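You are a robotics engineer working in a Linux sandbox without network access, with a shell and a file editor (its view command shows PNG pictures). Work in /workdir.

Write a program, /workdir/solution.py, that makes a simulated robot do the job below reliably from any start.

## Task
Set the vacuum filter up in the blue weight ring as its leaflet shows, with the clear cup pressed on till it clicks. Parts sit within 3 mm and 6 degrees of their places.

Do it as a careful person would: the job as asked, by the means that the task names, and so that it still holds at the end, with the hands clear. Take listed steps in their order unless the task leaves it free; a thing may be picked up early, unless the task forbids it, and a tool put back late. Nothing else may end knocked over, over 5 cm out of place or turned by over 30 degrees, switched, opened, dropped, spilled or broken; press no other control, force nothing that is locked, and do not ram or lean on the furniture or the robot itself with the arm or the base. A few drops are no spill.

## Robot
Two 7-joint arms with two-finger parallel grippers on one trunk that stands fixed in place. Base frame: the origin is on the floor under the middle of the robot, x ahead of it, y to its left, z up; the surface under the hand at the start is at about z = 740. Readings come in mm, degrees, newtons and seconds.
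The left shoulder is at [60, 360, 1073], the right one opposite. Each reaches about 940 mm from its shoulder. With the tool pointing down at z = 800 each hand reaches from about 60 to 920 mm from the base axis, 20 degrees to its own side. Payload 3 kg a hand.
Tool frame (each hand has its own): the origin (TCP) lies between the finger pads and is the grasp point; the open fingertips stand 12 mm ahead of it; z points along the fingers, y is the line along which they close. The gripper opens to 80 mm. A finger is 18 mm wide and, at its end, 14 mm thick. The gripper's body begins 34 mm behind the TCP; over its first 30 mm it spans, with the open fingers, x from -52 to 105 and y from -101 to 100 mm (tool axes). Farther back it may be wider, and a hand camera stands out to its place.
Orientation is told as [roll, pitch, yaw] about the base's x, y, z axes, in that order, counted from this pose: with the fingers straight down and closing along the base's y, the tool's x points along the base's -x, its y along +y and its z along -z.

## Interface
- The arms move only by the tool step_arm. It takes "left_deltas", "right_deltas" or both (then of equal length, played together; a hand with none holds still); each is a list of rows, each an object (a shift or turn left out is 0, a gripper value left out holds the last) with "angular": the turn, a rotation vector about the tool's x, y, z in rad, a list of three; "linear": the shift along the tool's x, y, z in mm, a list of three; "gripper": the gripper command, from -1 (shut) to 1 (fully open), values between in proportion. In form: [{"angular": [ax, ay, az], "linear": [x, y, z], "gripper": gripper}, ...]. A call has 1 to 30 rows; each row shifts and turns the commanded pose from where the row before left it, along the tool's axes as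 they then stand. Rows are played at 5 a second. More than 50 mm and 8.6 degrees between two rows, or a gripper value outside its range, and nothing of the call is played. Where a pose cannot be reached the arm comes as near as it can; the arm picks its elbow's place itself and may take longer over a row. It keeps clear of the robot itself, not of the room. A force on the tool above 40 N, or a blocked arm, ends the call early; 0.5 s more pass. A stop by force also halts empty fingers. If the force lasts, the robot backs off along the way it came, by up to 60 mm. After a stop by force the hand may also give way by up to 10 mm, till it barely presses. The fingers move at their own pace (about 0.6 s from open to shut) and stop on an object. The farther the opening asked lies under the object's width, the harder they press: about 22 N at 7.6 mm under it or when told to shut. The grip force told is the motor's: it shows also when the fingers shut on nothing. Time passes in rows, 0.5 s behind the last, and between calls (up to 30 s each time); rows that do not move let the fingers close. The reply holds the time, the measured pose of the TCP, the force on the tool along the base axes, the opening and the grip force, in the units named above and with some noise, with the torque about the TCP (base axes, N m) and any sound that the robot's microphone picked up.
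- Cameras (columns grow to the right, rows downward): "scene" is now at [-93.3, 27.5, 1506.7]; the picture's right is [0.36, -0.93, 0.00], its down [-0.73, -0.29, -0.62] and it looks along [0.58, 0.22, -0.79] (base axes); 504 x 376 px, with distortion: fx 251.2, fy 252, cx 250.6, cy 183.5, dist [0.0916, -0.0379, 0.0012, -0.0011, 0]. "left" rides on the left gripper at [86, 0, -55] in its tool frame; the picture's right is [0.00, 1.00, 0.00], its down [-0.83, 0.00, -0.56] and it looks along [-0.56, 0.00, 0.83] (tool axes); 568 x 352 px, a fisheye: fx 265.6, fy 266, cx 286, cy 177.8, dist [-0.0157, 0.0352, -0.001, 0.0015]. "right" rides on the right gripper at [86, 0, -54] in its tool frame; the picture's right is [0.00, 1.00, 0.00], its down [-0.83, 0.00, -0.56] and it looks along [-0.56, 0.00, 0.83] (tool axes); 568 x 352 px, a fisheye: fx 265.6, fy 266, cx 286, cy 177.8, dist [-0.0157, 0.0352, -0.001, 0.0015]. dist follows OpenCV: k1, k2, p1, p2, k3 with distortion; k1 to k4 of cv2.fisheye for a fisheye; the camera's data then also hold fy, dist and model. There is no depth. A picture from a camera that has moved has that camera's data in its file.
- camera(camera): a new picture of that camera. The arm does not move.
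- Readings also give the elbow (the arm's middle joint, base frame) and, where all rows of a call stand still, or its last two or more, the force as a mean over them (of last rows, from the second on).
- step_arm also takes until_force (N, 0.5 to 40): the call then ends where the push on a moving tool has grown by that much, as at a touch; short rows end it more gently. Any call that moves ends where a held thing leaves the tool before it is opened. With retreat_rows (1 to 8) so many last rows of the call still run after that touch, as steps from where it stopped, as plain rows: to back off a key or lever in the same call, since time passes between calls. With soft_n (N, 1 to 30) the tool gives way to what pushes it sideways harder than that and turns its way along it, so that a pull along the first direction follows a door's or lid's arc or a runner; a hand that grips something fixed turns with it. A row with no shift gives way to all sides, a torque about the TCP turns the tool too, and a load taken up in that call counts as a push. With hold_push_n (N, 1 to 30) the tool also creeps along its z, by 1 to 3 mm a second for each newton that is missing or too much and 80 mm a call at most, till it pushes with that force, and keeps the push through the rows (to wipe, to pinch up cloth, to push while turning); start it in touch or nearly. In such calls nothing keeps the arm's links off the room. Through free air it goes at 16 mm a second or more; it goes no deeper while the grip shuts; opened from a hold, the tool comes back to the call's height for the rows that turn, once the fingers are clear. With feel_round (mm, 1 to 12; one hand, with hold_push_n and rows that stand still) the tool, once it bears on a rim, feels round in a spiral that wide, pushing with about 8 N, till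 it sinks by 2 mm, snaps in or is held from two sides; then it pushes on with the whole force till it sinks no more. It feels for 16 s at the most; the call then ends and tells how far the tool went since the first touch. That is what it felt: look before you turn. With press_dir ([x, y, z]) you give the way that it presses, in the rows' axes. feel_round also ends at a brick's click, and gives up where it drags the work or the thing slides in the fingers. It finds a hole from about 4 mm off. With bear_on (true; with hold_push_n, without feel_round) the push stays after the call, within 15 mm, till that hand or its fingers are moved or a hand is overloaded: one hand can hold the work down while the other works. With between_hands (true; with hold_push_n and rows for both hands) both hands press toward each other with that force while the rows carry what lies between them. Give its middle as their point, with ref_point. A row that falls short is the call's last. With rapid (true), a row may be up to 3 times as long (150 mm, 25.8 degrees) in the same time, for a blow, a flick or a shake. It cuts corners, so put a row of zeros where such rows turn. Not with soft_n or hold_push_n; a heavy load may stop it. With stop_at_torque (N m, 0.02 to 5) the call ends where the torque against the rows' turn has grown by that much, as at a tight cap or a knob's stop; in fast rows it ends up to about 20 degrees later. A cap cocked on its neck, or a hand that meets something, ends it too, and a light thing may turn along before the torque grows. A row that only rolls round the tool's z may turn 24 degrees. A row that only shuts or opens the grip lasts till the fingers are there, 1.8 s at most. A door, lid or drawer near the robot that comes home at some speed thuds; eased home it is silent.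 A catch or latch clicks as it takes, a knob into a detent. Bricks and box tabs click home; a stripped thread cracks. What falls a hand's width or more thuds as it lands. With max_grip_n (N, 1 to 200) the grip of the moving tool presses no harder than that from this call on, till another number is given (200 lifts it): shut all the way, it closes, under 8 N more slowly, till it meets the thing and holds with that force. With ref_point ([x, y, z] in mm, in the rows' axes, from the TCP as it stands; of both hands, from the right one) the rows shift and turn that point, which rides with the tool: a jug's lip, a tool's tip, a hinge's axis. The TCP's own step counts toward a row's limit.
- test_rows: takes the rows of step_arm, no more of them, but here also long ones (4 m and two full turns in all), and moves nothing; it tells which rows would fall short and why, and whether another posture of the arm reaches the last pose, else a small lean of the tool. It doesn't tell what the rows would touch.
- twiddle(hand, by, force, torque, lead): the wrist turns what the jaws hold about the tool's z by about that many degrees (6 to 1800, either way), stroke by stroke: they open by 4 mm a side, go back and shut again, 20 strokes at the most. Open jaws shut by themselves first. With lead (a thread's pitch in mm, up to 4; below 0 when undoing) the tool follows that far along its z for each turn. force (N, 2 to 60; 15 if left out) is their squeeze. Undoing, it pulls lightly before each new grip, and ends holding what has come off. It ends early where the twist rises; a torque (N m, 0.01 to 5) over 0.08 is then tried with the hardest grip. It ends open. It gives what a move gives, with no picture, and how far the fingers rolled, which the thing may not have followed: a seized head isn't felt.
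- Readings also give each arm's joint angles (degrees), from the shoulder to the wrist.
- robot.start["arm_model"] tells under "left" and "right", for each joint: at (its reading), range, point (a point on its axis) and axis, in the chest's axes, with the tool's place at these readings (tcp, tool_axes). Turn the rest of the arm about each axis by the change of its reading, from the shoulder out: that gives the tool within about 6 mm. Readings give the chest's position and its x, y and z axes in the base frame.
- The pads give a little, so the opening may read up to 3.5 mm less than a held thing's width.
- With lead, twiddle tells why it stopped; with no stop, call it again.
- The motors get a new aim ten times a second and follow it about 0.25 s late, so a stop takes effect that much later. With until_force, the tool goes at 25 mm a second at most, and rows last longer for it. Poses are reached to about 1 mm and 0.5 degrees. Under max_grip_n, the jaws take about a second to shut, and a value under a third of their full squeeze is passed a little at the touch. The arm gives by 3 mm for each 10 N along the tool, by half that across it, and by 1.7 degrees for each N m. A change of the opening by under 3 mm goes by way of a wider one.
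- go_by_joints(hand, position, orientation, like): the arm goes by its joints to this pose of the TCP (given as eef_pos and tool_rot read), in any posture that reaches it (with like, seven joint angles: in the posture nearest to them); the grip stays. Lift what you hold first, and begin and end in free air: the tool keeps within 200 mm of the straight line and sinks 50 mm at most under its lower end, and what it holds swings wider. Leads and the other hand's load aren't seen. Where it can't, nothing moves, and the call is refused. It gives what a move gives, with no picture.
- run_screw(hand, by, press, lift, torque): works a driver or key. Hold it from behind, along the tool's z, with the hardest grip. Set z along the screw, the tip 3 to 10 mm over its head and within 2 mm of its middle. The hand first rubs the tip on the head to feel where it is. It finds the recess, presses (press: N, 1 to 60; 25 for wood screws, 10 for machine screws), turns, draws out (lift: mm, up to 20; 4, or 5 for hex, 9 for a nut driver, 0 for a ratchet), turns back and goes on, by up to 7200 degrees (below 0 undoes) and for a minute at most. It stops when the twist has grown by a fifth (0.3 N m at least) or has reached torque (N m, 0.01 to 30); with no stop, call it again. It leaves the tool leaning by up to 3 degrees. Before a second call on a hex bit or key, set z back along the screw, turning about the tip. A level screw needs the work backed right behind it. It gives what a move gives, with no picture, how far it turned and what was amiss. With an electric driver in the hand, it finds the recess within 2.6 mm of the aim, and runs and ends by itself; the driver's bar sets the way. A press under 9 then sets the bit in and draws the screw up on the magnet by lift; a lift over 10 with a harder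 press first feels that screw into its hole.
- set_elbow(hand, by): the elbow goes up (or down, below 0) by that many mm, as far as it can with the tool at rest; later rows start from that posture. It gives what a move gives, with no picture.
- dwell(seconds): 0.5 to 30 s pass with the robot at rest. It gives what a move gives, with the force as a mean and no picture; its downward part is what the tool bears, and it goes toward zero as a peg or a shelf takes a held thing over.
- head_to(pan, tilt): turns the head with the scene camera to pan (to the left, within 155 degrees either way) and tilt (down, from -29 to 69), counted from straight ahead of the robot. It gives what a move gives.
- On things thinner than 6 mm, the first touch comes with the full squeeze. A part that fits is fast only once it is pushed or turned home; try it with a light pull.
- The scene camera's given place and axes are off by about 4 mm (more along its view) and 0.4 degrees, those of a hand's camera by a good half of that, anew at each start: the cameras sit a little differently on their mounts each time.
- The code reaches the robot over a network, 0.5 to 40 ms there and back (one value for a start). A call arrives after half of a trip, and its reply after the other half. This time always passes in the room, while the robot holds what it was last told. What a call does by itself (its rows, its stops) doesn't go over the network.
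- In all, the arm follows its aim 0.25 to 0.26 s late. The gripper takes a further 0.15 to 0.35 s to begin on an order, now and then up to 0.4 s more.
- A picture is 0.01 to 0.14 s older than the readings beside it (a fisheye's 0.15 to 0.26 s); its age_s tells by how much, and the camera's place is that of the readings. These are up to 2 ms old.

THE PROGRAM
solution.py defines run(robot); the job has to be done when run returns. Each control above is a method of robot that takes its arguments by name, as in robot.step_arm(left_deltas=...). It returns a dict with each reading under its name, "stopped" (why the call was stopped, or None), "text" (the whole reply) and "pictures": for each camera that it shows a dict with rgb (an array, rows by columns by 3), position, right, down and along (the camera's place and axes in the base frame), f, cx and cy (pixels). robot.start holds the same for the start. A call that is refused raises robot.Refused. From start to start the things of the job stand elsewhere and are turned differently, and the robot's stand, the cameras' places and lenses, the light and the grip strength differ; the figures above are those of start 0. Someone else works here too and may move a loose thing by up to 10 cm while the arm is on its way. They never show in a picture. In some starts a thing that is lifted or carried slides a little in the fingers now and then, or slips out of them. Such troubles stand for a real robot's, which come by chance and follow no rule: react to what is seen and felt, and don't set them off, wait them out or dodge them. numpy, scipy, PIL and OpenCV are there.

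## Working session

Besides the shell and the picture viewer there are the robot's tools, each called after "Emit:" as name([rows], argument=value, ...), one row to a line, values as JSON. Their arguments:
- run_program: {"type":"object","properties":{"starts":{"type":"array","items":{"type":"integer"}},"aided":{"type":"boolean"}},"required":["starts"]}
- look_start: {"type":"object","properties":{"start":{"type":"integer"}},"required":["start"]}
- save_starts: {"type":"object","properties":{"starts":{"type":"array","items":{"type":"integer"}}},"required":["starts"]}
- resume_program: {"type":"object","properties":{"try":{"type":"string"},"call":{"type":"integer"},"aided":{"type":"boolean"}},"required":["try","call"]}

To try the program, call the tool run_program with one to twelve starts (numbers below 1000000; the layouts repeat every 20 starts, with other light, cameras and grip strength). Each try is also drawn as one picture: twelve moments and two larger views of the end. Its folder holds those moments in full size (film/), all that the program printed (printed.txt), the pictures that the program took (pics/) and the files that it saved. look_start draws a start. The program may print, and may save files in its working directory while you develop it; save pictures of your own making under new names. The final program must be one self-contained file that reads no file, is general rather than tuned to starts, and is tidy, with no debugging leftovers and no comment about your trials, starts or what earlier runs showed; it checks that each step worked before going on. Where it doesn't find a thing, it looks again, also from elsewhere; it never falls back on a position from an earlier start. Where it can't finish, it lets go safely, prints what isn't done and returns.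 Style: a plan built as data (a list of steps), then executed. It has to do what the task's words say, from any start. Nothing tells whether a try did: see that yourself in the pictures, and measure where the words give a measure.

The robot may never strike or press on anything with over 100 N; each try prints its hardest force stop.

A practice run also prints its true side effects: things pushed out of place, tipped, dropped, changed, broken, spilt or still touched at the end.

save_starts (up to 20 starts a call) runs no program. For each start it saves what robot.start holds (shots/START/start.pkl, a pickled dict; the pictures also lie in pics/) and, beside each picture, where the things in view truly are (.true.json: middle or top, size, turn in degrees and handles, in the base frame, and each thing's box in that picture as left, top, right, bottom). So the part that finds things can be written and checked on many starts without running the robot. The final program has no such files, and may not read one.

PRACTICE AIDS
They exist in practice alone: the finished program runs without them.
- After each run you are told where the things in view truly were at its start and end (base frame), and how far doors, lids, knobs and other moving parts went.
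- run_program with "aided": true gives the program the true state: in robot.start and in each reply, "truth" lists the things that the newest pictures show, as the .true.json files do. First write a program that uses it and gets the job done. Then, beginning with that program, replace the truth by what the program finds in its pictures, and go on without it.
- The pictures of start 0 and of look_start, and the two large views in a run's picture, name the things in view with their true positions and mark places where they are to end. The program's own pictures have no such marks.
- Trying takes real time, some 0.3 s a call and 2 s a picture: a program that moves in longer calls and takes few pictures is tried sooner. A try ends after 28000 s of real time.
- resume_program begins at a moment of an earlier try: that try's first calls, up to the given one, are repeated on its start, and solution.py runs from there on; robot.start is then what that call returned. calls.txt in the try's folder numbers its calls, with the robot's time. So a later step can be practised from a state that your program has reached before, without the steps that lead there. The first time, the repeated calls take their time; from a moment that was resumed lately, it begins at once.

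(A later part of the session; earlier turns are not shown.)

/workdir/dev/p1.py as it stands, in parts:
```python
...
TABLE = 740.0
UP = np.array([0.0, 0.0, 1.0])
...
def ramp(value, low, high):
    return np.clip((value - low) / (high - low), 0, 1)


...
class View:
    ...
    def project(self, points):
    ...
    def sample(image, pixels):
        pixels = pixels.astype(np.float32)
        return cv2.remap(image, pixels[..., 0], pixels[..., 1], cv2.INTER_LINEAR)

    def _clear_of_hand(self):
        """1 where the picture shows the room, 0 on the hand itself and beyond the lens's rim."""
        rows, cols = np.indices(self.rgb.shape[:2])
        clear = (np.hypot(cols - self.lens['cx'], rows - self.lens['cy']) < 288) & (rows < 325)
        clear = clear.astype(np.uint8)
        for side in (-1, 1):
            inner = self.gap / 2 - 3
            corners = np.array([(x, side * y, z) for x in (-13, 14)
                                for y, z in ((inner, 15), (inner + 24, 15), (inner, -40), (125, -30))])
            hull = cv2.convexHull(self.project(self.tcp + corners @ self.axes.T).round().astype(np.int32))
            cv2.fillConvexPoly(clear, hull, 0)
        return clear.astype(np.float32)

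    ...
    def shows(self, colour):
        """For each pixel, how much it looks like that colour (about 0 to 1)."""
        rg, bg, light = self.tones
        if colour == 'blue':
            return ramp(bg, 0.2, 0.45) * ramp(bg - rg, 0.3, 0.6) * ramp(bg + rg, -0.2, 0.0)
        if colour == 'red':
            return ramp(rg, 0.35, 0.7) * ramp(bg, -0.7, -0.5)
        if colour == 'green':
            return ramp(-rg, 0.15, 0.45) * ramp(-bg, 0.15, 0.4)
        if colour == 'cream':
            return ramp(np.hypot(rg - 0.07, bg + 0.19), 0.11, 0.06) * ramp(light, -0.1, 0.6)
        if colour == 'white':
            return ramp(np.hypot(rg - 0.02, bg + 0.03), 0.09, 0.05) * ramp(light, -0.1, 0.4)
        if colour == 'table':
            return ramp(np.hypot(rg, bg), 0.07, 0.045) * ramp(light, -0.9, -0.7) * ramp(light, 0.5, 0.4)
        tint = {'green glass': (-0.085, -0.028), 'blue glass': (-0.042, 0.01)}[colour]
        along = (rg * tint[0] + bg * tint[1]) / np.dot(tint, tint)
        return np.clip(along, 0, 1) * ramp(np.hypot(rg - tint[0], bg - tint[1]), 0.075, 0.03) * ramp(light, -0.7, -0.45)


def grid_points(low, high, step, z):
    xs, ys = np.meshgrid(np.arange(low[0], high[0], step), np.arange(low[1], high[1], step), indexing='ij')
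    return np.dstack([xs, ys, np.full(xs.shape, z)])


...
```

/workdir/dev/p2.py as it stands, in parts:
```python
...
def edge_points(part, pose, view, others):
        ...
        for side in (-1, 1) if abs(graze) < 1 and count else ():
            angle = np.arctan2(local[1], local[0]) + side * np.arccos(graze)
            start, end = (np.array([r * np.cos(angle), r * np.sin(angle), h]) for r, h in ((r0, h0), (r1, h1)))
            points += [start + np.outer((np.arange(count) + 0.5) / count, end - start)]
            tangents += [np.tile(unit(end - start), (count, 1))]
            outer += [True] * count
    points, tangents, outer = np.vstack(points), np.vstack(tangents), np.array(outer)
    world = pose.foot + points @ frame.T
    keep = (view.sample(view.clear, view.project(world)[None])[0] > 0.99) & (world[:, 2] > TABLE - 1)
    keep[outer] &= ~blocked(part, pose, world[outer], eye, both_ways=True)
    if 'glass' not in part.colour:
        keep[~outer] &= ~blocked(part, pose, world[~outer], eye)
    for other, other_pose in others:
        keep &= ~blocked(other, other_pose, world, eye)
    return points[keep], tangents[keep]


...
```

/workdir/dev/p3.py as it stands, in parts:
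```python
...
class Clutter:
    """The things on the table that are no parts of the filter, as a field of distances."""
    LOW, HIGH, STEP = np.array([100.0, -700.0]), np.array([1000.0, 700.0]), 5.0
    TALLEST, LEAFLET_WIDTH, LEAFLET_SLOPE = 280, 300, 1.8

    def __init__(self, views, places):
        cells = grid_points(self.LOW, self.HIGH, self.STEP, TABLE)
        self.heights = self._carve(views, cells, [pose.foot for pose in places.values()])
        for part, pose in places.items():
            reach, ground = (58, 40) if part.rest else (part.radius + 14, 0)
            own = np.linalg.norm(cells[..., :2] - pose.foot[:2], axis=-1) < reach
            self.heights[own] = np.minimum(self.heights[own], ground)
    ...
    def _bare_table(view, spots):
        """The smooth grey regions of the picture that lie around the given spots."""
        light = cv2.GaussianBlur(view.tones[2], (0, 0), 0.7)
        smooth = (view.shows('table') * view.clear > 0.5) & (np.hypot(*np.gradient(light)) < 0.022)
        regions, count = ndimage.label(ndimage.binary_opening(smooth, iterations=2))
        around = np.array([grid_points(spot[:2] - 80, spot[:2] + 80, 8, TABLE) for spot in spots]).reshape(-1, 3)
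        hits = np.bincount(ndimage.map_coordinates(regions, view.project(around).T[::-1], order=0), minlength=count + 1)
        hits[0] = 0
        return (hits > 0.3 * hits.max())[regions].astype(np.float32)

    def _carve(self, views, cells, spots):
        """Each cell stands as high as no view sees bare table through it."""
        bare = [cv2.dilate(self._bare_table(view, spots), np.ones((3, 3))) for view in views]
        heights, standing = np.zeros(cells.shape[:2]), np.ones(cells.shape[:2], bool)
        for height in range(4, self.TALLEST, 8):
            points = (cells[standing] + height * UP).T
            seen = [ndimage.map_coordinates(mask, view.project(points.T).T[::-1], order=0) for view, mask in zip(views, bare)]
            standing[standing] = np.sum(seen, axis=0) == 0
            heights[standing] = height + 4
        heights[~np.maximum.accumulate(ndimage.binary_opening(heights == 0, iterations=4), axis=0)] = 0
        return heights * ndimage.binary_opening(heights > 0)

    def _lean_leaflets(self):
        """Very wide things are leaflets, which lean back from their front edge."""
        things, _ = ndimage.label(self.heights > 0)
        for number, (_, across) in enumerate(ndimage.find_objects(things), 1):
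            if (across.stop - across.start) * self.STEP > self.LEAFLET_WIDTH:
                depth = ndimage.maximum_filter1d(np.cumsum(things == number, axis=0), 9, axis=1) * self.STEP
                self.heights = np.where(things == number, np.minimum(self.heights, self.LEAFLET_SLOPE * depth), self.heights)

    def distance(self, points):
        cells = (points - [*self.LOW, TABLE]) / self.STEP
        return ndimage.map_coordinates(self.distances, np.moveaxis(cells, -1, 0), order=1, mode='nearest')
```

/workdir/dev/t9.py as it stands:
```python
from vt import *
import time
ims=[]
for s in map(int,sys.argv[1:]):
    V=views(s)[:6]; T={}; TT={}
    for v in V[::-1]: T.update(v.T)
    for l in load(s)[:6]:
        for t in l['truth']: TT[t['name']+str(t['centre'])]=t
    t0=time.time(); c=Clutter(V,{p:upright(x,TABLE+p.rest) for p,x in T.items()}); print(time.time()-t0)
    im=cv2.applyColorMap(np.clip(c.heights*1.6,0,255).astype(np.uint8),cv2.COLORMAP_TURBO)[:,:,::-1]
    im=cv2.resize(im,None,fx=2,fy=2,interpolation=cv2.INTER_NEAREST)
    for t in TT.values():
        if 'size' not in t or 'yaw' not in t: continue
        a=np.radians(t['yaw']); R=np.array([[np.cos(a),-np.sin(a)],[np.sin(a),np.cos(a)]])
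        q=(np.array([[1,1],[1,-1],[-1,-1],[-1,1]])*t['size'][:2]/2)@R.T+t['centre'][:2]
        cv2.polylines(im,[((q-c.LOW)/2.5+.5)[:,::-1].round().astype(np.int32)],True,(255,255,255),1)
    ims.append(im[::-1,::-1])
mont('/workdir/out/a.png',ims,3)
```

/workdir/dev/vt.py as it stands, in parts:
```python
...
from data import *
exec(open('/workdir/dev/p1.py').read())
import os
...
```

View /workdir/out/a.png

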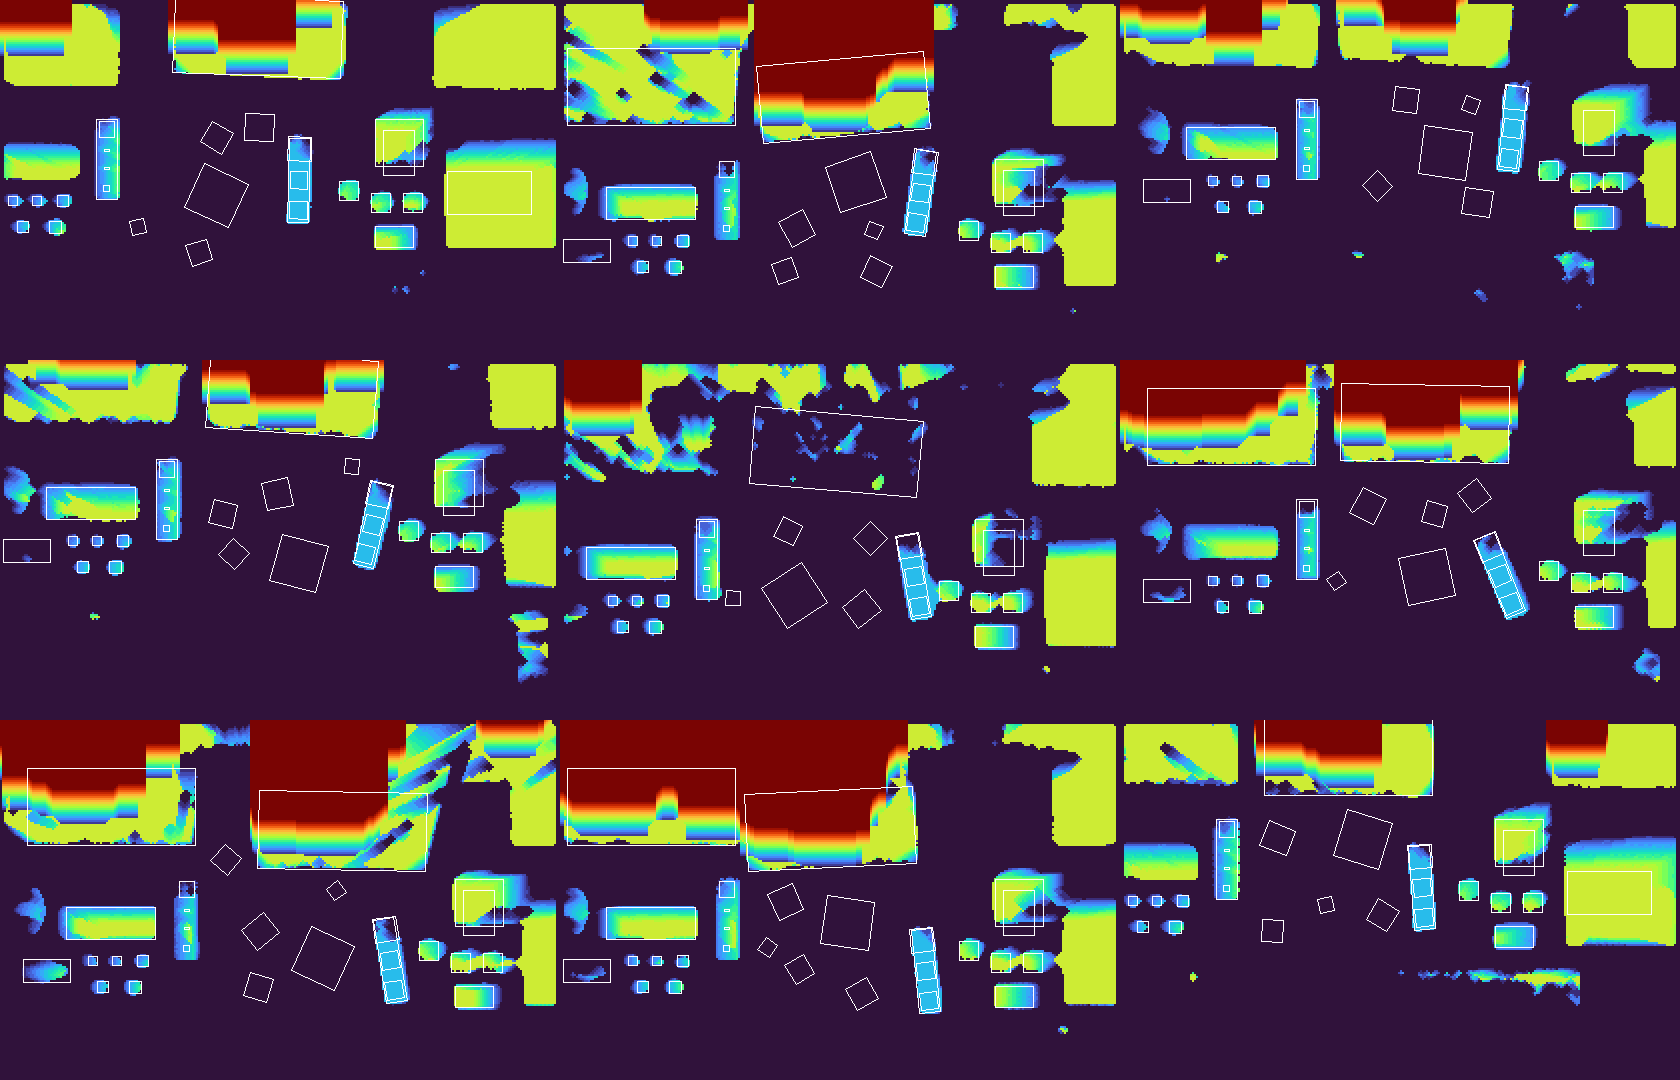

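```bash
cd /workdir && python3 - <<'E'
s=open('/workdir/dev/p3.py').read()
s=s.replace("""        around = np.array([grid_points(spot[:2] - 80, spot[:2] + 80, 8, TABLE) for spot in spots]).reshape(-1, 3)
        hits = np.bincount(ndimage.map_coordinates(regions, view.project(around).T[::-1], order=0), minlength=count + 1)
""","""        around = np.vstack([grid_points(spot[:2] - 80, spot[:2] + 80, 8, TABLE).reshape(-1, 3) for spot in spots])
        hits = np.bincount(view.lookup(regions, around), minlength=count + 1)
""")
s=s.replace("""            points = (cells[standing] + height * UP).T
            seen = [ndimage.map_coordinates(mask, view.project(points.T).T[::-1], order=0) for view, mask in zip(views, bare)]
""","""            seen = [view.lookup(mask, cells[standing] + height * UP) for view, mask in zip(views, bare)]
""")
open('/workdir/dev/p3.py','w').write(s)
s=open('/workdir/dev/p1.py').read()
s=s.replace("""    def _clear_of_hand(self):""","""    def lookup(self, image, points):
        return ndimage.map_coordinates(image, self.project(points).T[::-1], order=0)

    def _clear_of_hand(self):""")
open('/workdir/dev/p1.py','w').write(s)
s=open('/workdir/dev/p2.py').read()
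s=s.replace("(view.sample(view.clear, view.project(world)[None])[0] > 0.99)","(view.lookup(view.clear, world) > 0)")
open('/workdir/dev/p2.py','w').write(s)
E
cd dev; python3 t9.py 20 23 26 28 31 33 34 36 38 | tail -1
```

```text
2.3016982078552246
```

View /workdir/out/a.png

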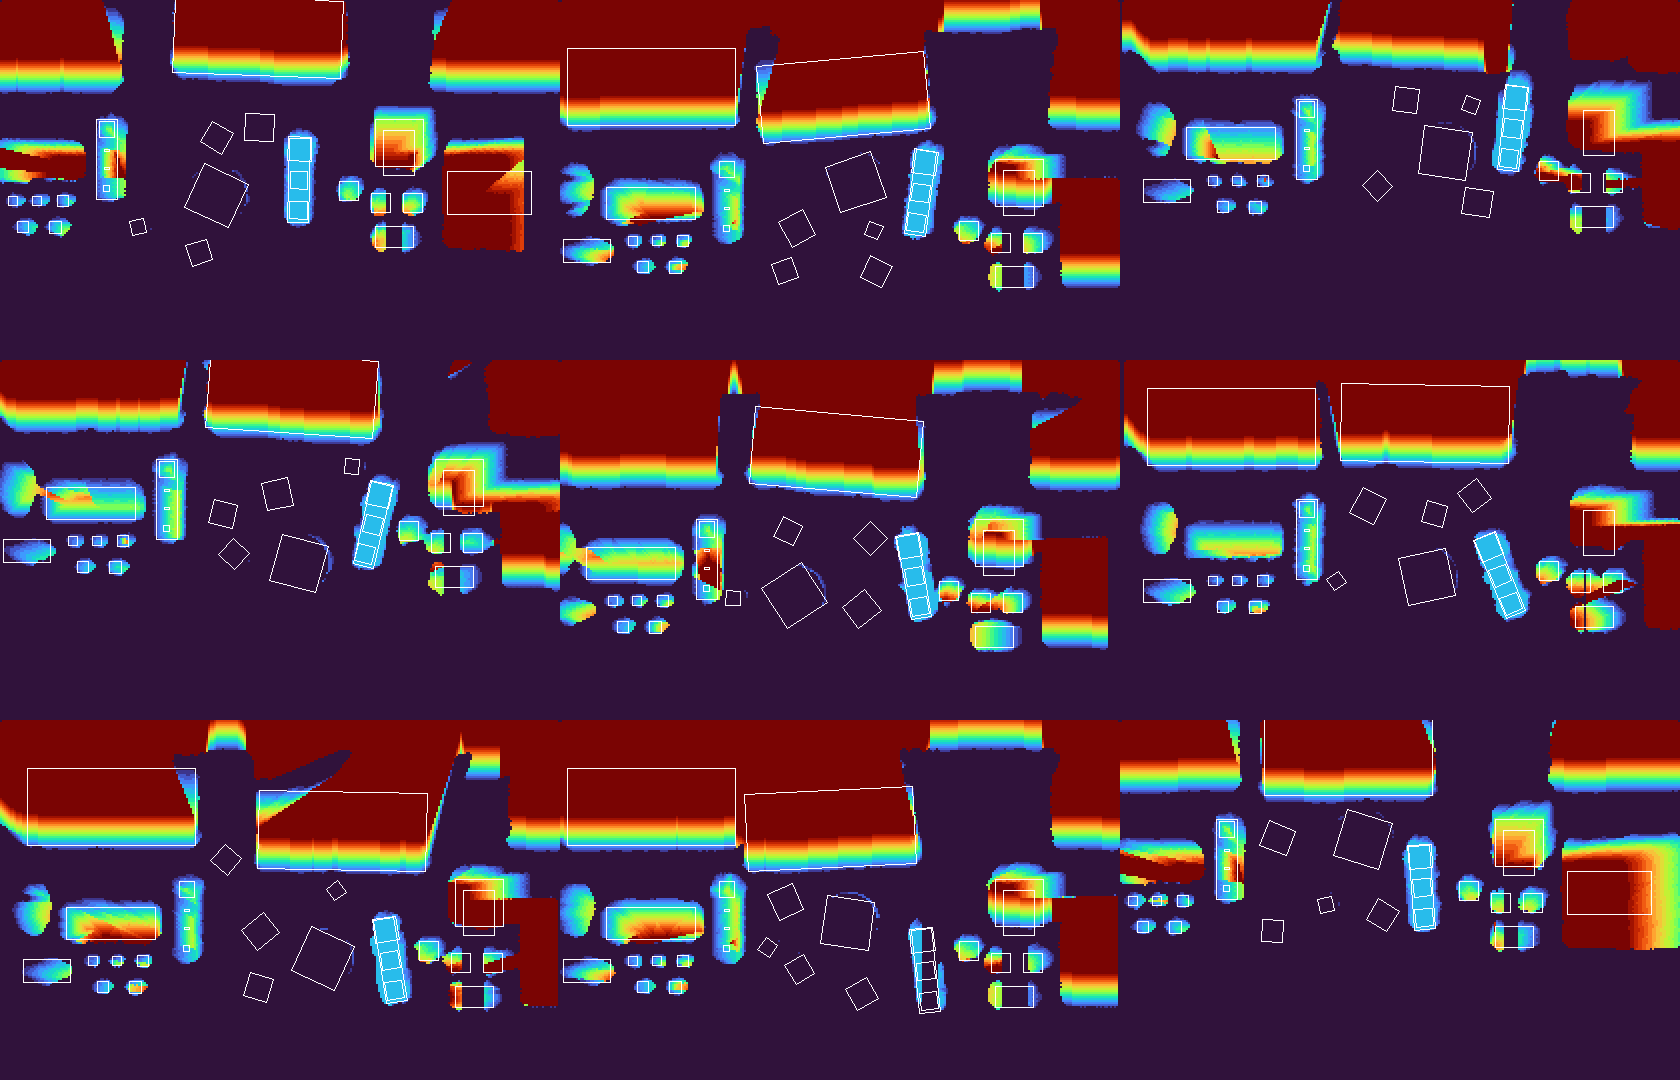

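```bash
cd /workdir && python3 - <<'E'
s=open('/workdir/dev/p3.py').read()
a=s.index("    def _lean_leaflets"); b=s.index("    def distance")
s=s[:a]+'''    def _lean_leaflets(self):
        """Wide, tall things are leaflets, which lean back from their front edge; all else is low."""
        tall = ndimage.binary_opening(self.heights > 120, np.ones((5, int(self.LEAFLET_WIDTH / self.STEP))))
        tall = ndimage.binary_propagation(tall, mask=ndimage.binary_opening(self.heights > 120, iterations=2))
        behind = np.maximum.accumulate(ndimage.binary_dilation(tall, iterations=3), axis=0)
        depth = ndimage.maximum_filter1d(np.cumsum(behind, axis=0), 7, axis=1) * self.STEP
        face = np.clip(self.LEAFLET_SLOPE * (depth - 10), 5, self.TALLEST)
        self.heights = np.where(behind, face, np.minimum(self.heights, self.LOW_THINGS))

'''+s[b:]
s=s.replace("TALLEST, LEAFLET_WIDTH, LEAFLET_SLOPE = 280, 300, 1.8","LOW_THINGS, TALLEST, LEAFLET_WIDTH, LEAFLET_SLOPE = 85, 275, 200, 1.8")
s=s.replace("range(4, self.TALLEST, 8)","range(4, 130, 8)")
s=s.replace("""        heights[~np.maximum.accumulate(ndimage.binary_opening(heights == 0, iterations=4), axis=0)] = 0
""","""        front_edge = np.argmax(np.mean(heights == 0, axis=1) > 0.3)
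        heights[:front_edge + 2] = 0
""")
open('/workdir/dev/p3.py','w').write(s)
E
cd dev; sed -i 's/^mont.*/mont("\/workdir\/out\/a.png",ims,4,.75)/' t9.py; python3 t9.py $(seq 20 39) | tail -1
```

```text
1.3189404010772705
```

View /workdir/out/a.png

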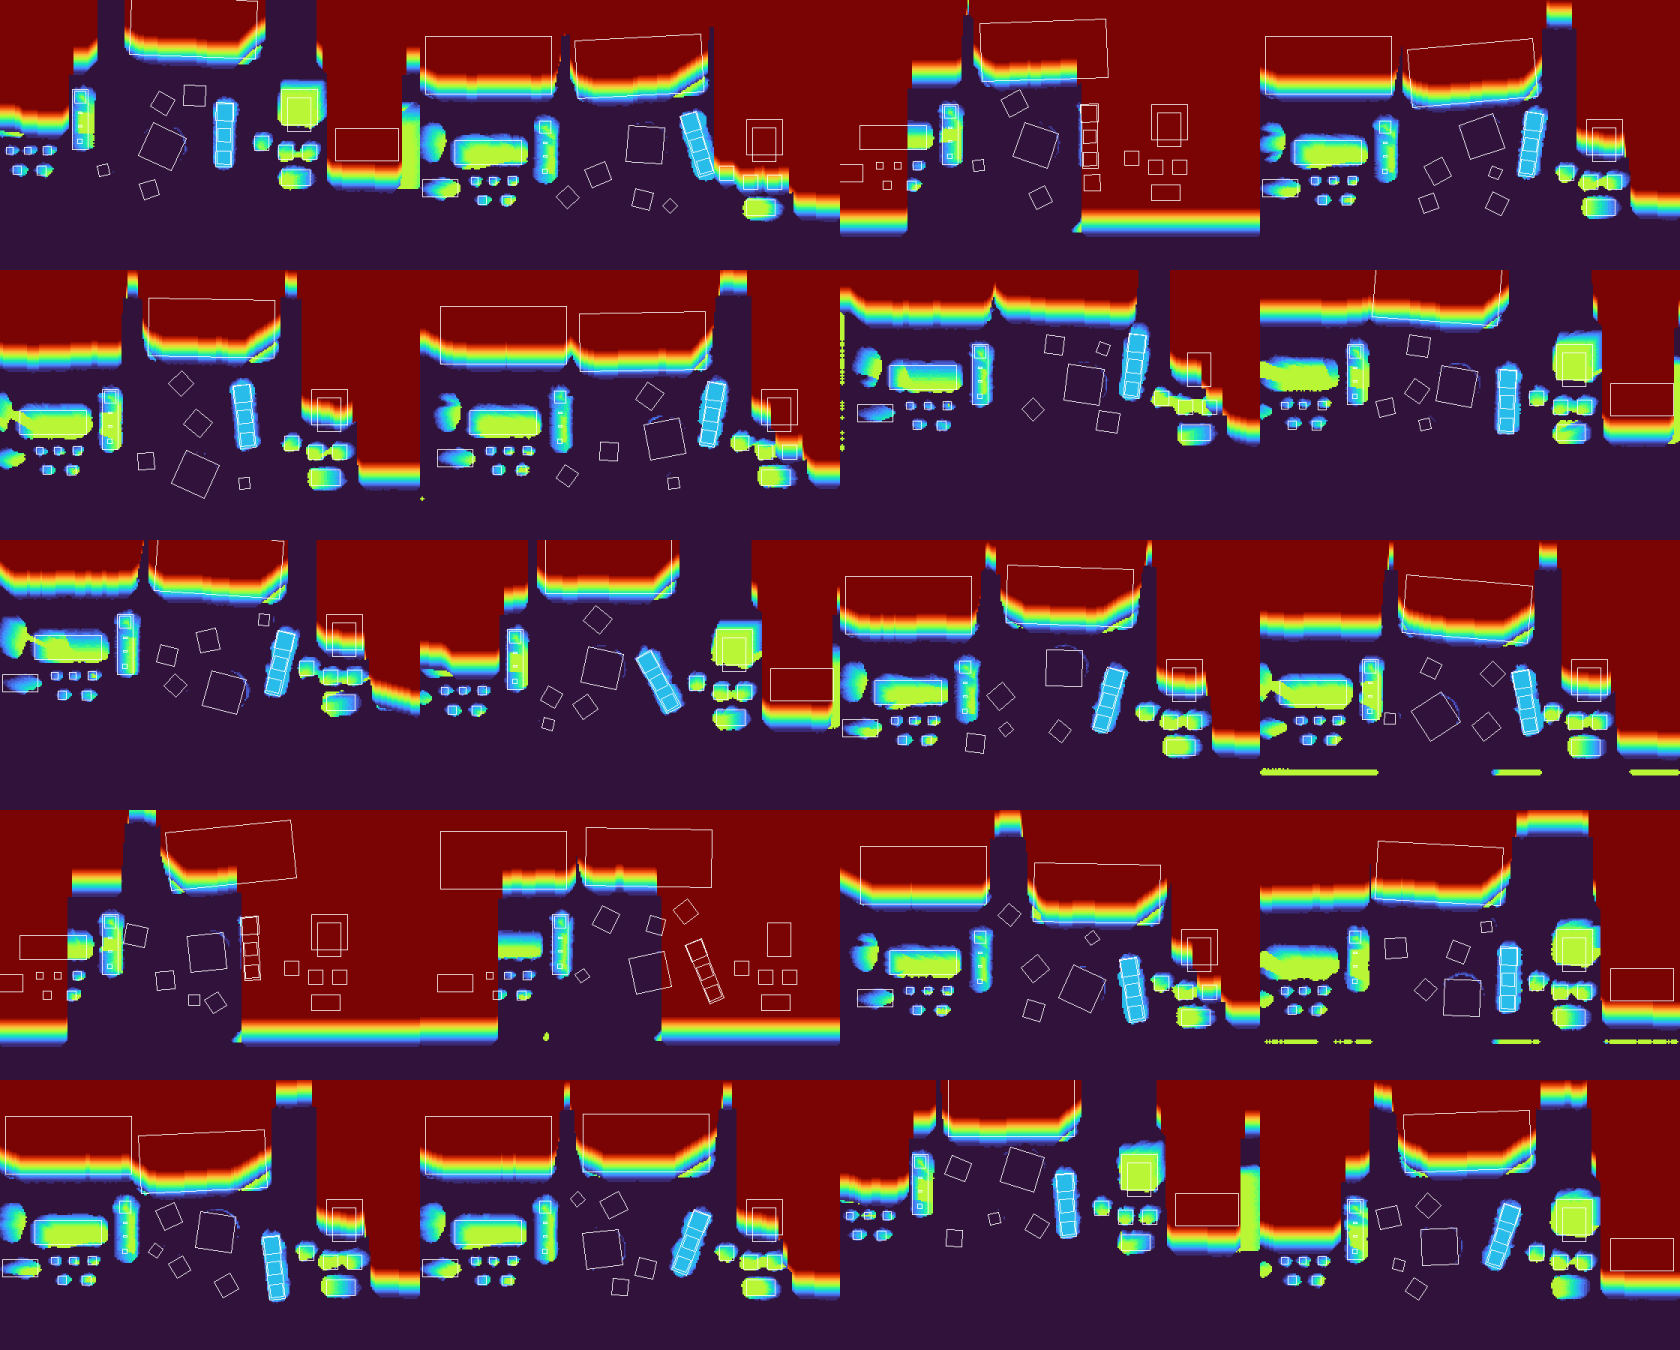

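```bash
cd /workdir && cat > dev/p3.py <<'E'


# ------------------------------------------------------------------------------ what is in the way

class Clutter:
    """The things on the table that are no parts of the filter, as a field of distances."""
    LOW, HIGH, STEP = np.array([100.0, -700.0]), np.array([1050.0, 700.0]), 5.0
    LOW_THINGS, LEAFLET_HEIGHT, LEAFLET_SLOPE = 88, 275, 1.8

    def __init__(self, views, places):
        cells = grid_points(self.LOW, self.HIGH, self.STEP, TABLE)
        spots = np.array([pose.foot for pose in places.values()])
        bare = [self._bare_table(view, spots) for view in views]
        self.heights = self._carve(views, bare, cells) * (cells[..., 0] > spots[:, 0].min() - 45)
        for part, pose in places.items():
            reach, ground = (58, 40) if part.rest else (part.radius + 20, 0)
            own = np.linalg.norm(cells[..., :2] - pose.foot[:2], axis=-1) < reach
            self.heights[own] = np.minimum(self.heights[own], ground)
        self._raise_leaflets(views, bare, cells)
        levels = np.arange(0, self.LEAFLET_HEIGHT + 60, self.STEP)
        self.distances = self.STEP * ndimage.distance_transform_edt(levels >= self.heights[..., None])

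    @staticmethod
    def _bare_table(view, spots):
        """The smooth grey regions of the picture that lie around the given spots."""
        light = cv2.GaussianBlur(view.tones[2], (0, 0), 0.7)
        smooth = (view.shows('table') * view.clear > 0.5) & (np.hypot(*np.gradient(light)) < 0.022)
        regions, count = ndimage.label(ndimage.binary_opening(smooth, iterations=2))
        around = np.vstack([grid_points(spot[:2] - 80, spot[:2] + 80, 8, TABLE).reshape(-1, 3) for spot in spots])
        hits = np.bincount(view.lookup(regions, around), minlength=count + 1)
        hits[0] = 0
        return ndimage.binary_dilation((hits > 0.3 * hits.max())[regions], np.ones((3, 3))).astype(np.float32)

    def _carve(self, views, bare, cells):
        """Each cell stands as high as no view sees bare table through it."""
        heights, standing = np.zeros(cells.shape[:2]), np.ones(cells.shape[:2], bool)
        for height in range(4, self.LOW_THINGS, 8):
            seen = [view.lookup(mask, cells[standing] + height * UP) for view, mask in zip(views, bare)]
            standing[standing] = np.sum(seen, axis=0) == 0
            heights[standing] = height + 4
        return heights * ndimage.binary_opening(heights > 0, np.ones((3, 3)))

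    def _raise_leaflets(self, views, bare, cells):
        """Wide white things are leaflets, which lean back from their front edge."""
        white = seen = 0.0
        for view, mask in zip(views, bare):
            pixels = view.project(cells)
            white = white + view.sample((view.shows('paper') * view.clear * (1 - mask)).astype(np.float32), pixels)
            seen = seen + view.sample(view.clear, pixels)
        paper = ndimage.binary_closing((white > 0.5 * seen) & (self.heights > 0), np.ones((3, 15)))
        paper = ndimage.binary_dilation(ndimage.binary_opening(paper, np.ones((4, 30))), np.ones((3, 3)),
                                        iterations=10, mask=self.heights > 44)
        behind = np.maximum.accumulate(paper, axis=0)
        depth = ndimage.maximum_filter1d(np.cumsum(behind, axis=0), 7, axis=1) * self.STEP
        self.heights = np.where(behind, np.minimum(self.LEAFLET_SLOPE * depth, self.LEAFLET_HEIGHT), self.heights)

    def distance(self, points):
        cells = (points - [*self.LOW, TABLE]) / self.STEP
        return ndimage.map_coordinates(self.distances, np.moveaxis(cells, -1, 0), order=1, mode='nearest')
E
python3 - <<'E'
s=open('/workdir/dev/p1.py').read()
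s=s.replace("""        if colour == 'table':""","""        if colour == 'paper':
            return ramp(abs(rg), 0.16, 0.12) * ramp(abs(bg), 0.19, 0.15) * ramp(light, -0.1, 0.1)
        if colour == 'table':""")
open('/workdir/dev/p1.py','w').write(s)
E
cd dev; python3 t9.py $(seq 20 39) | tail -1
```

```text
1.630394697189331
```

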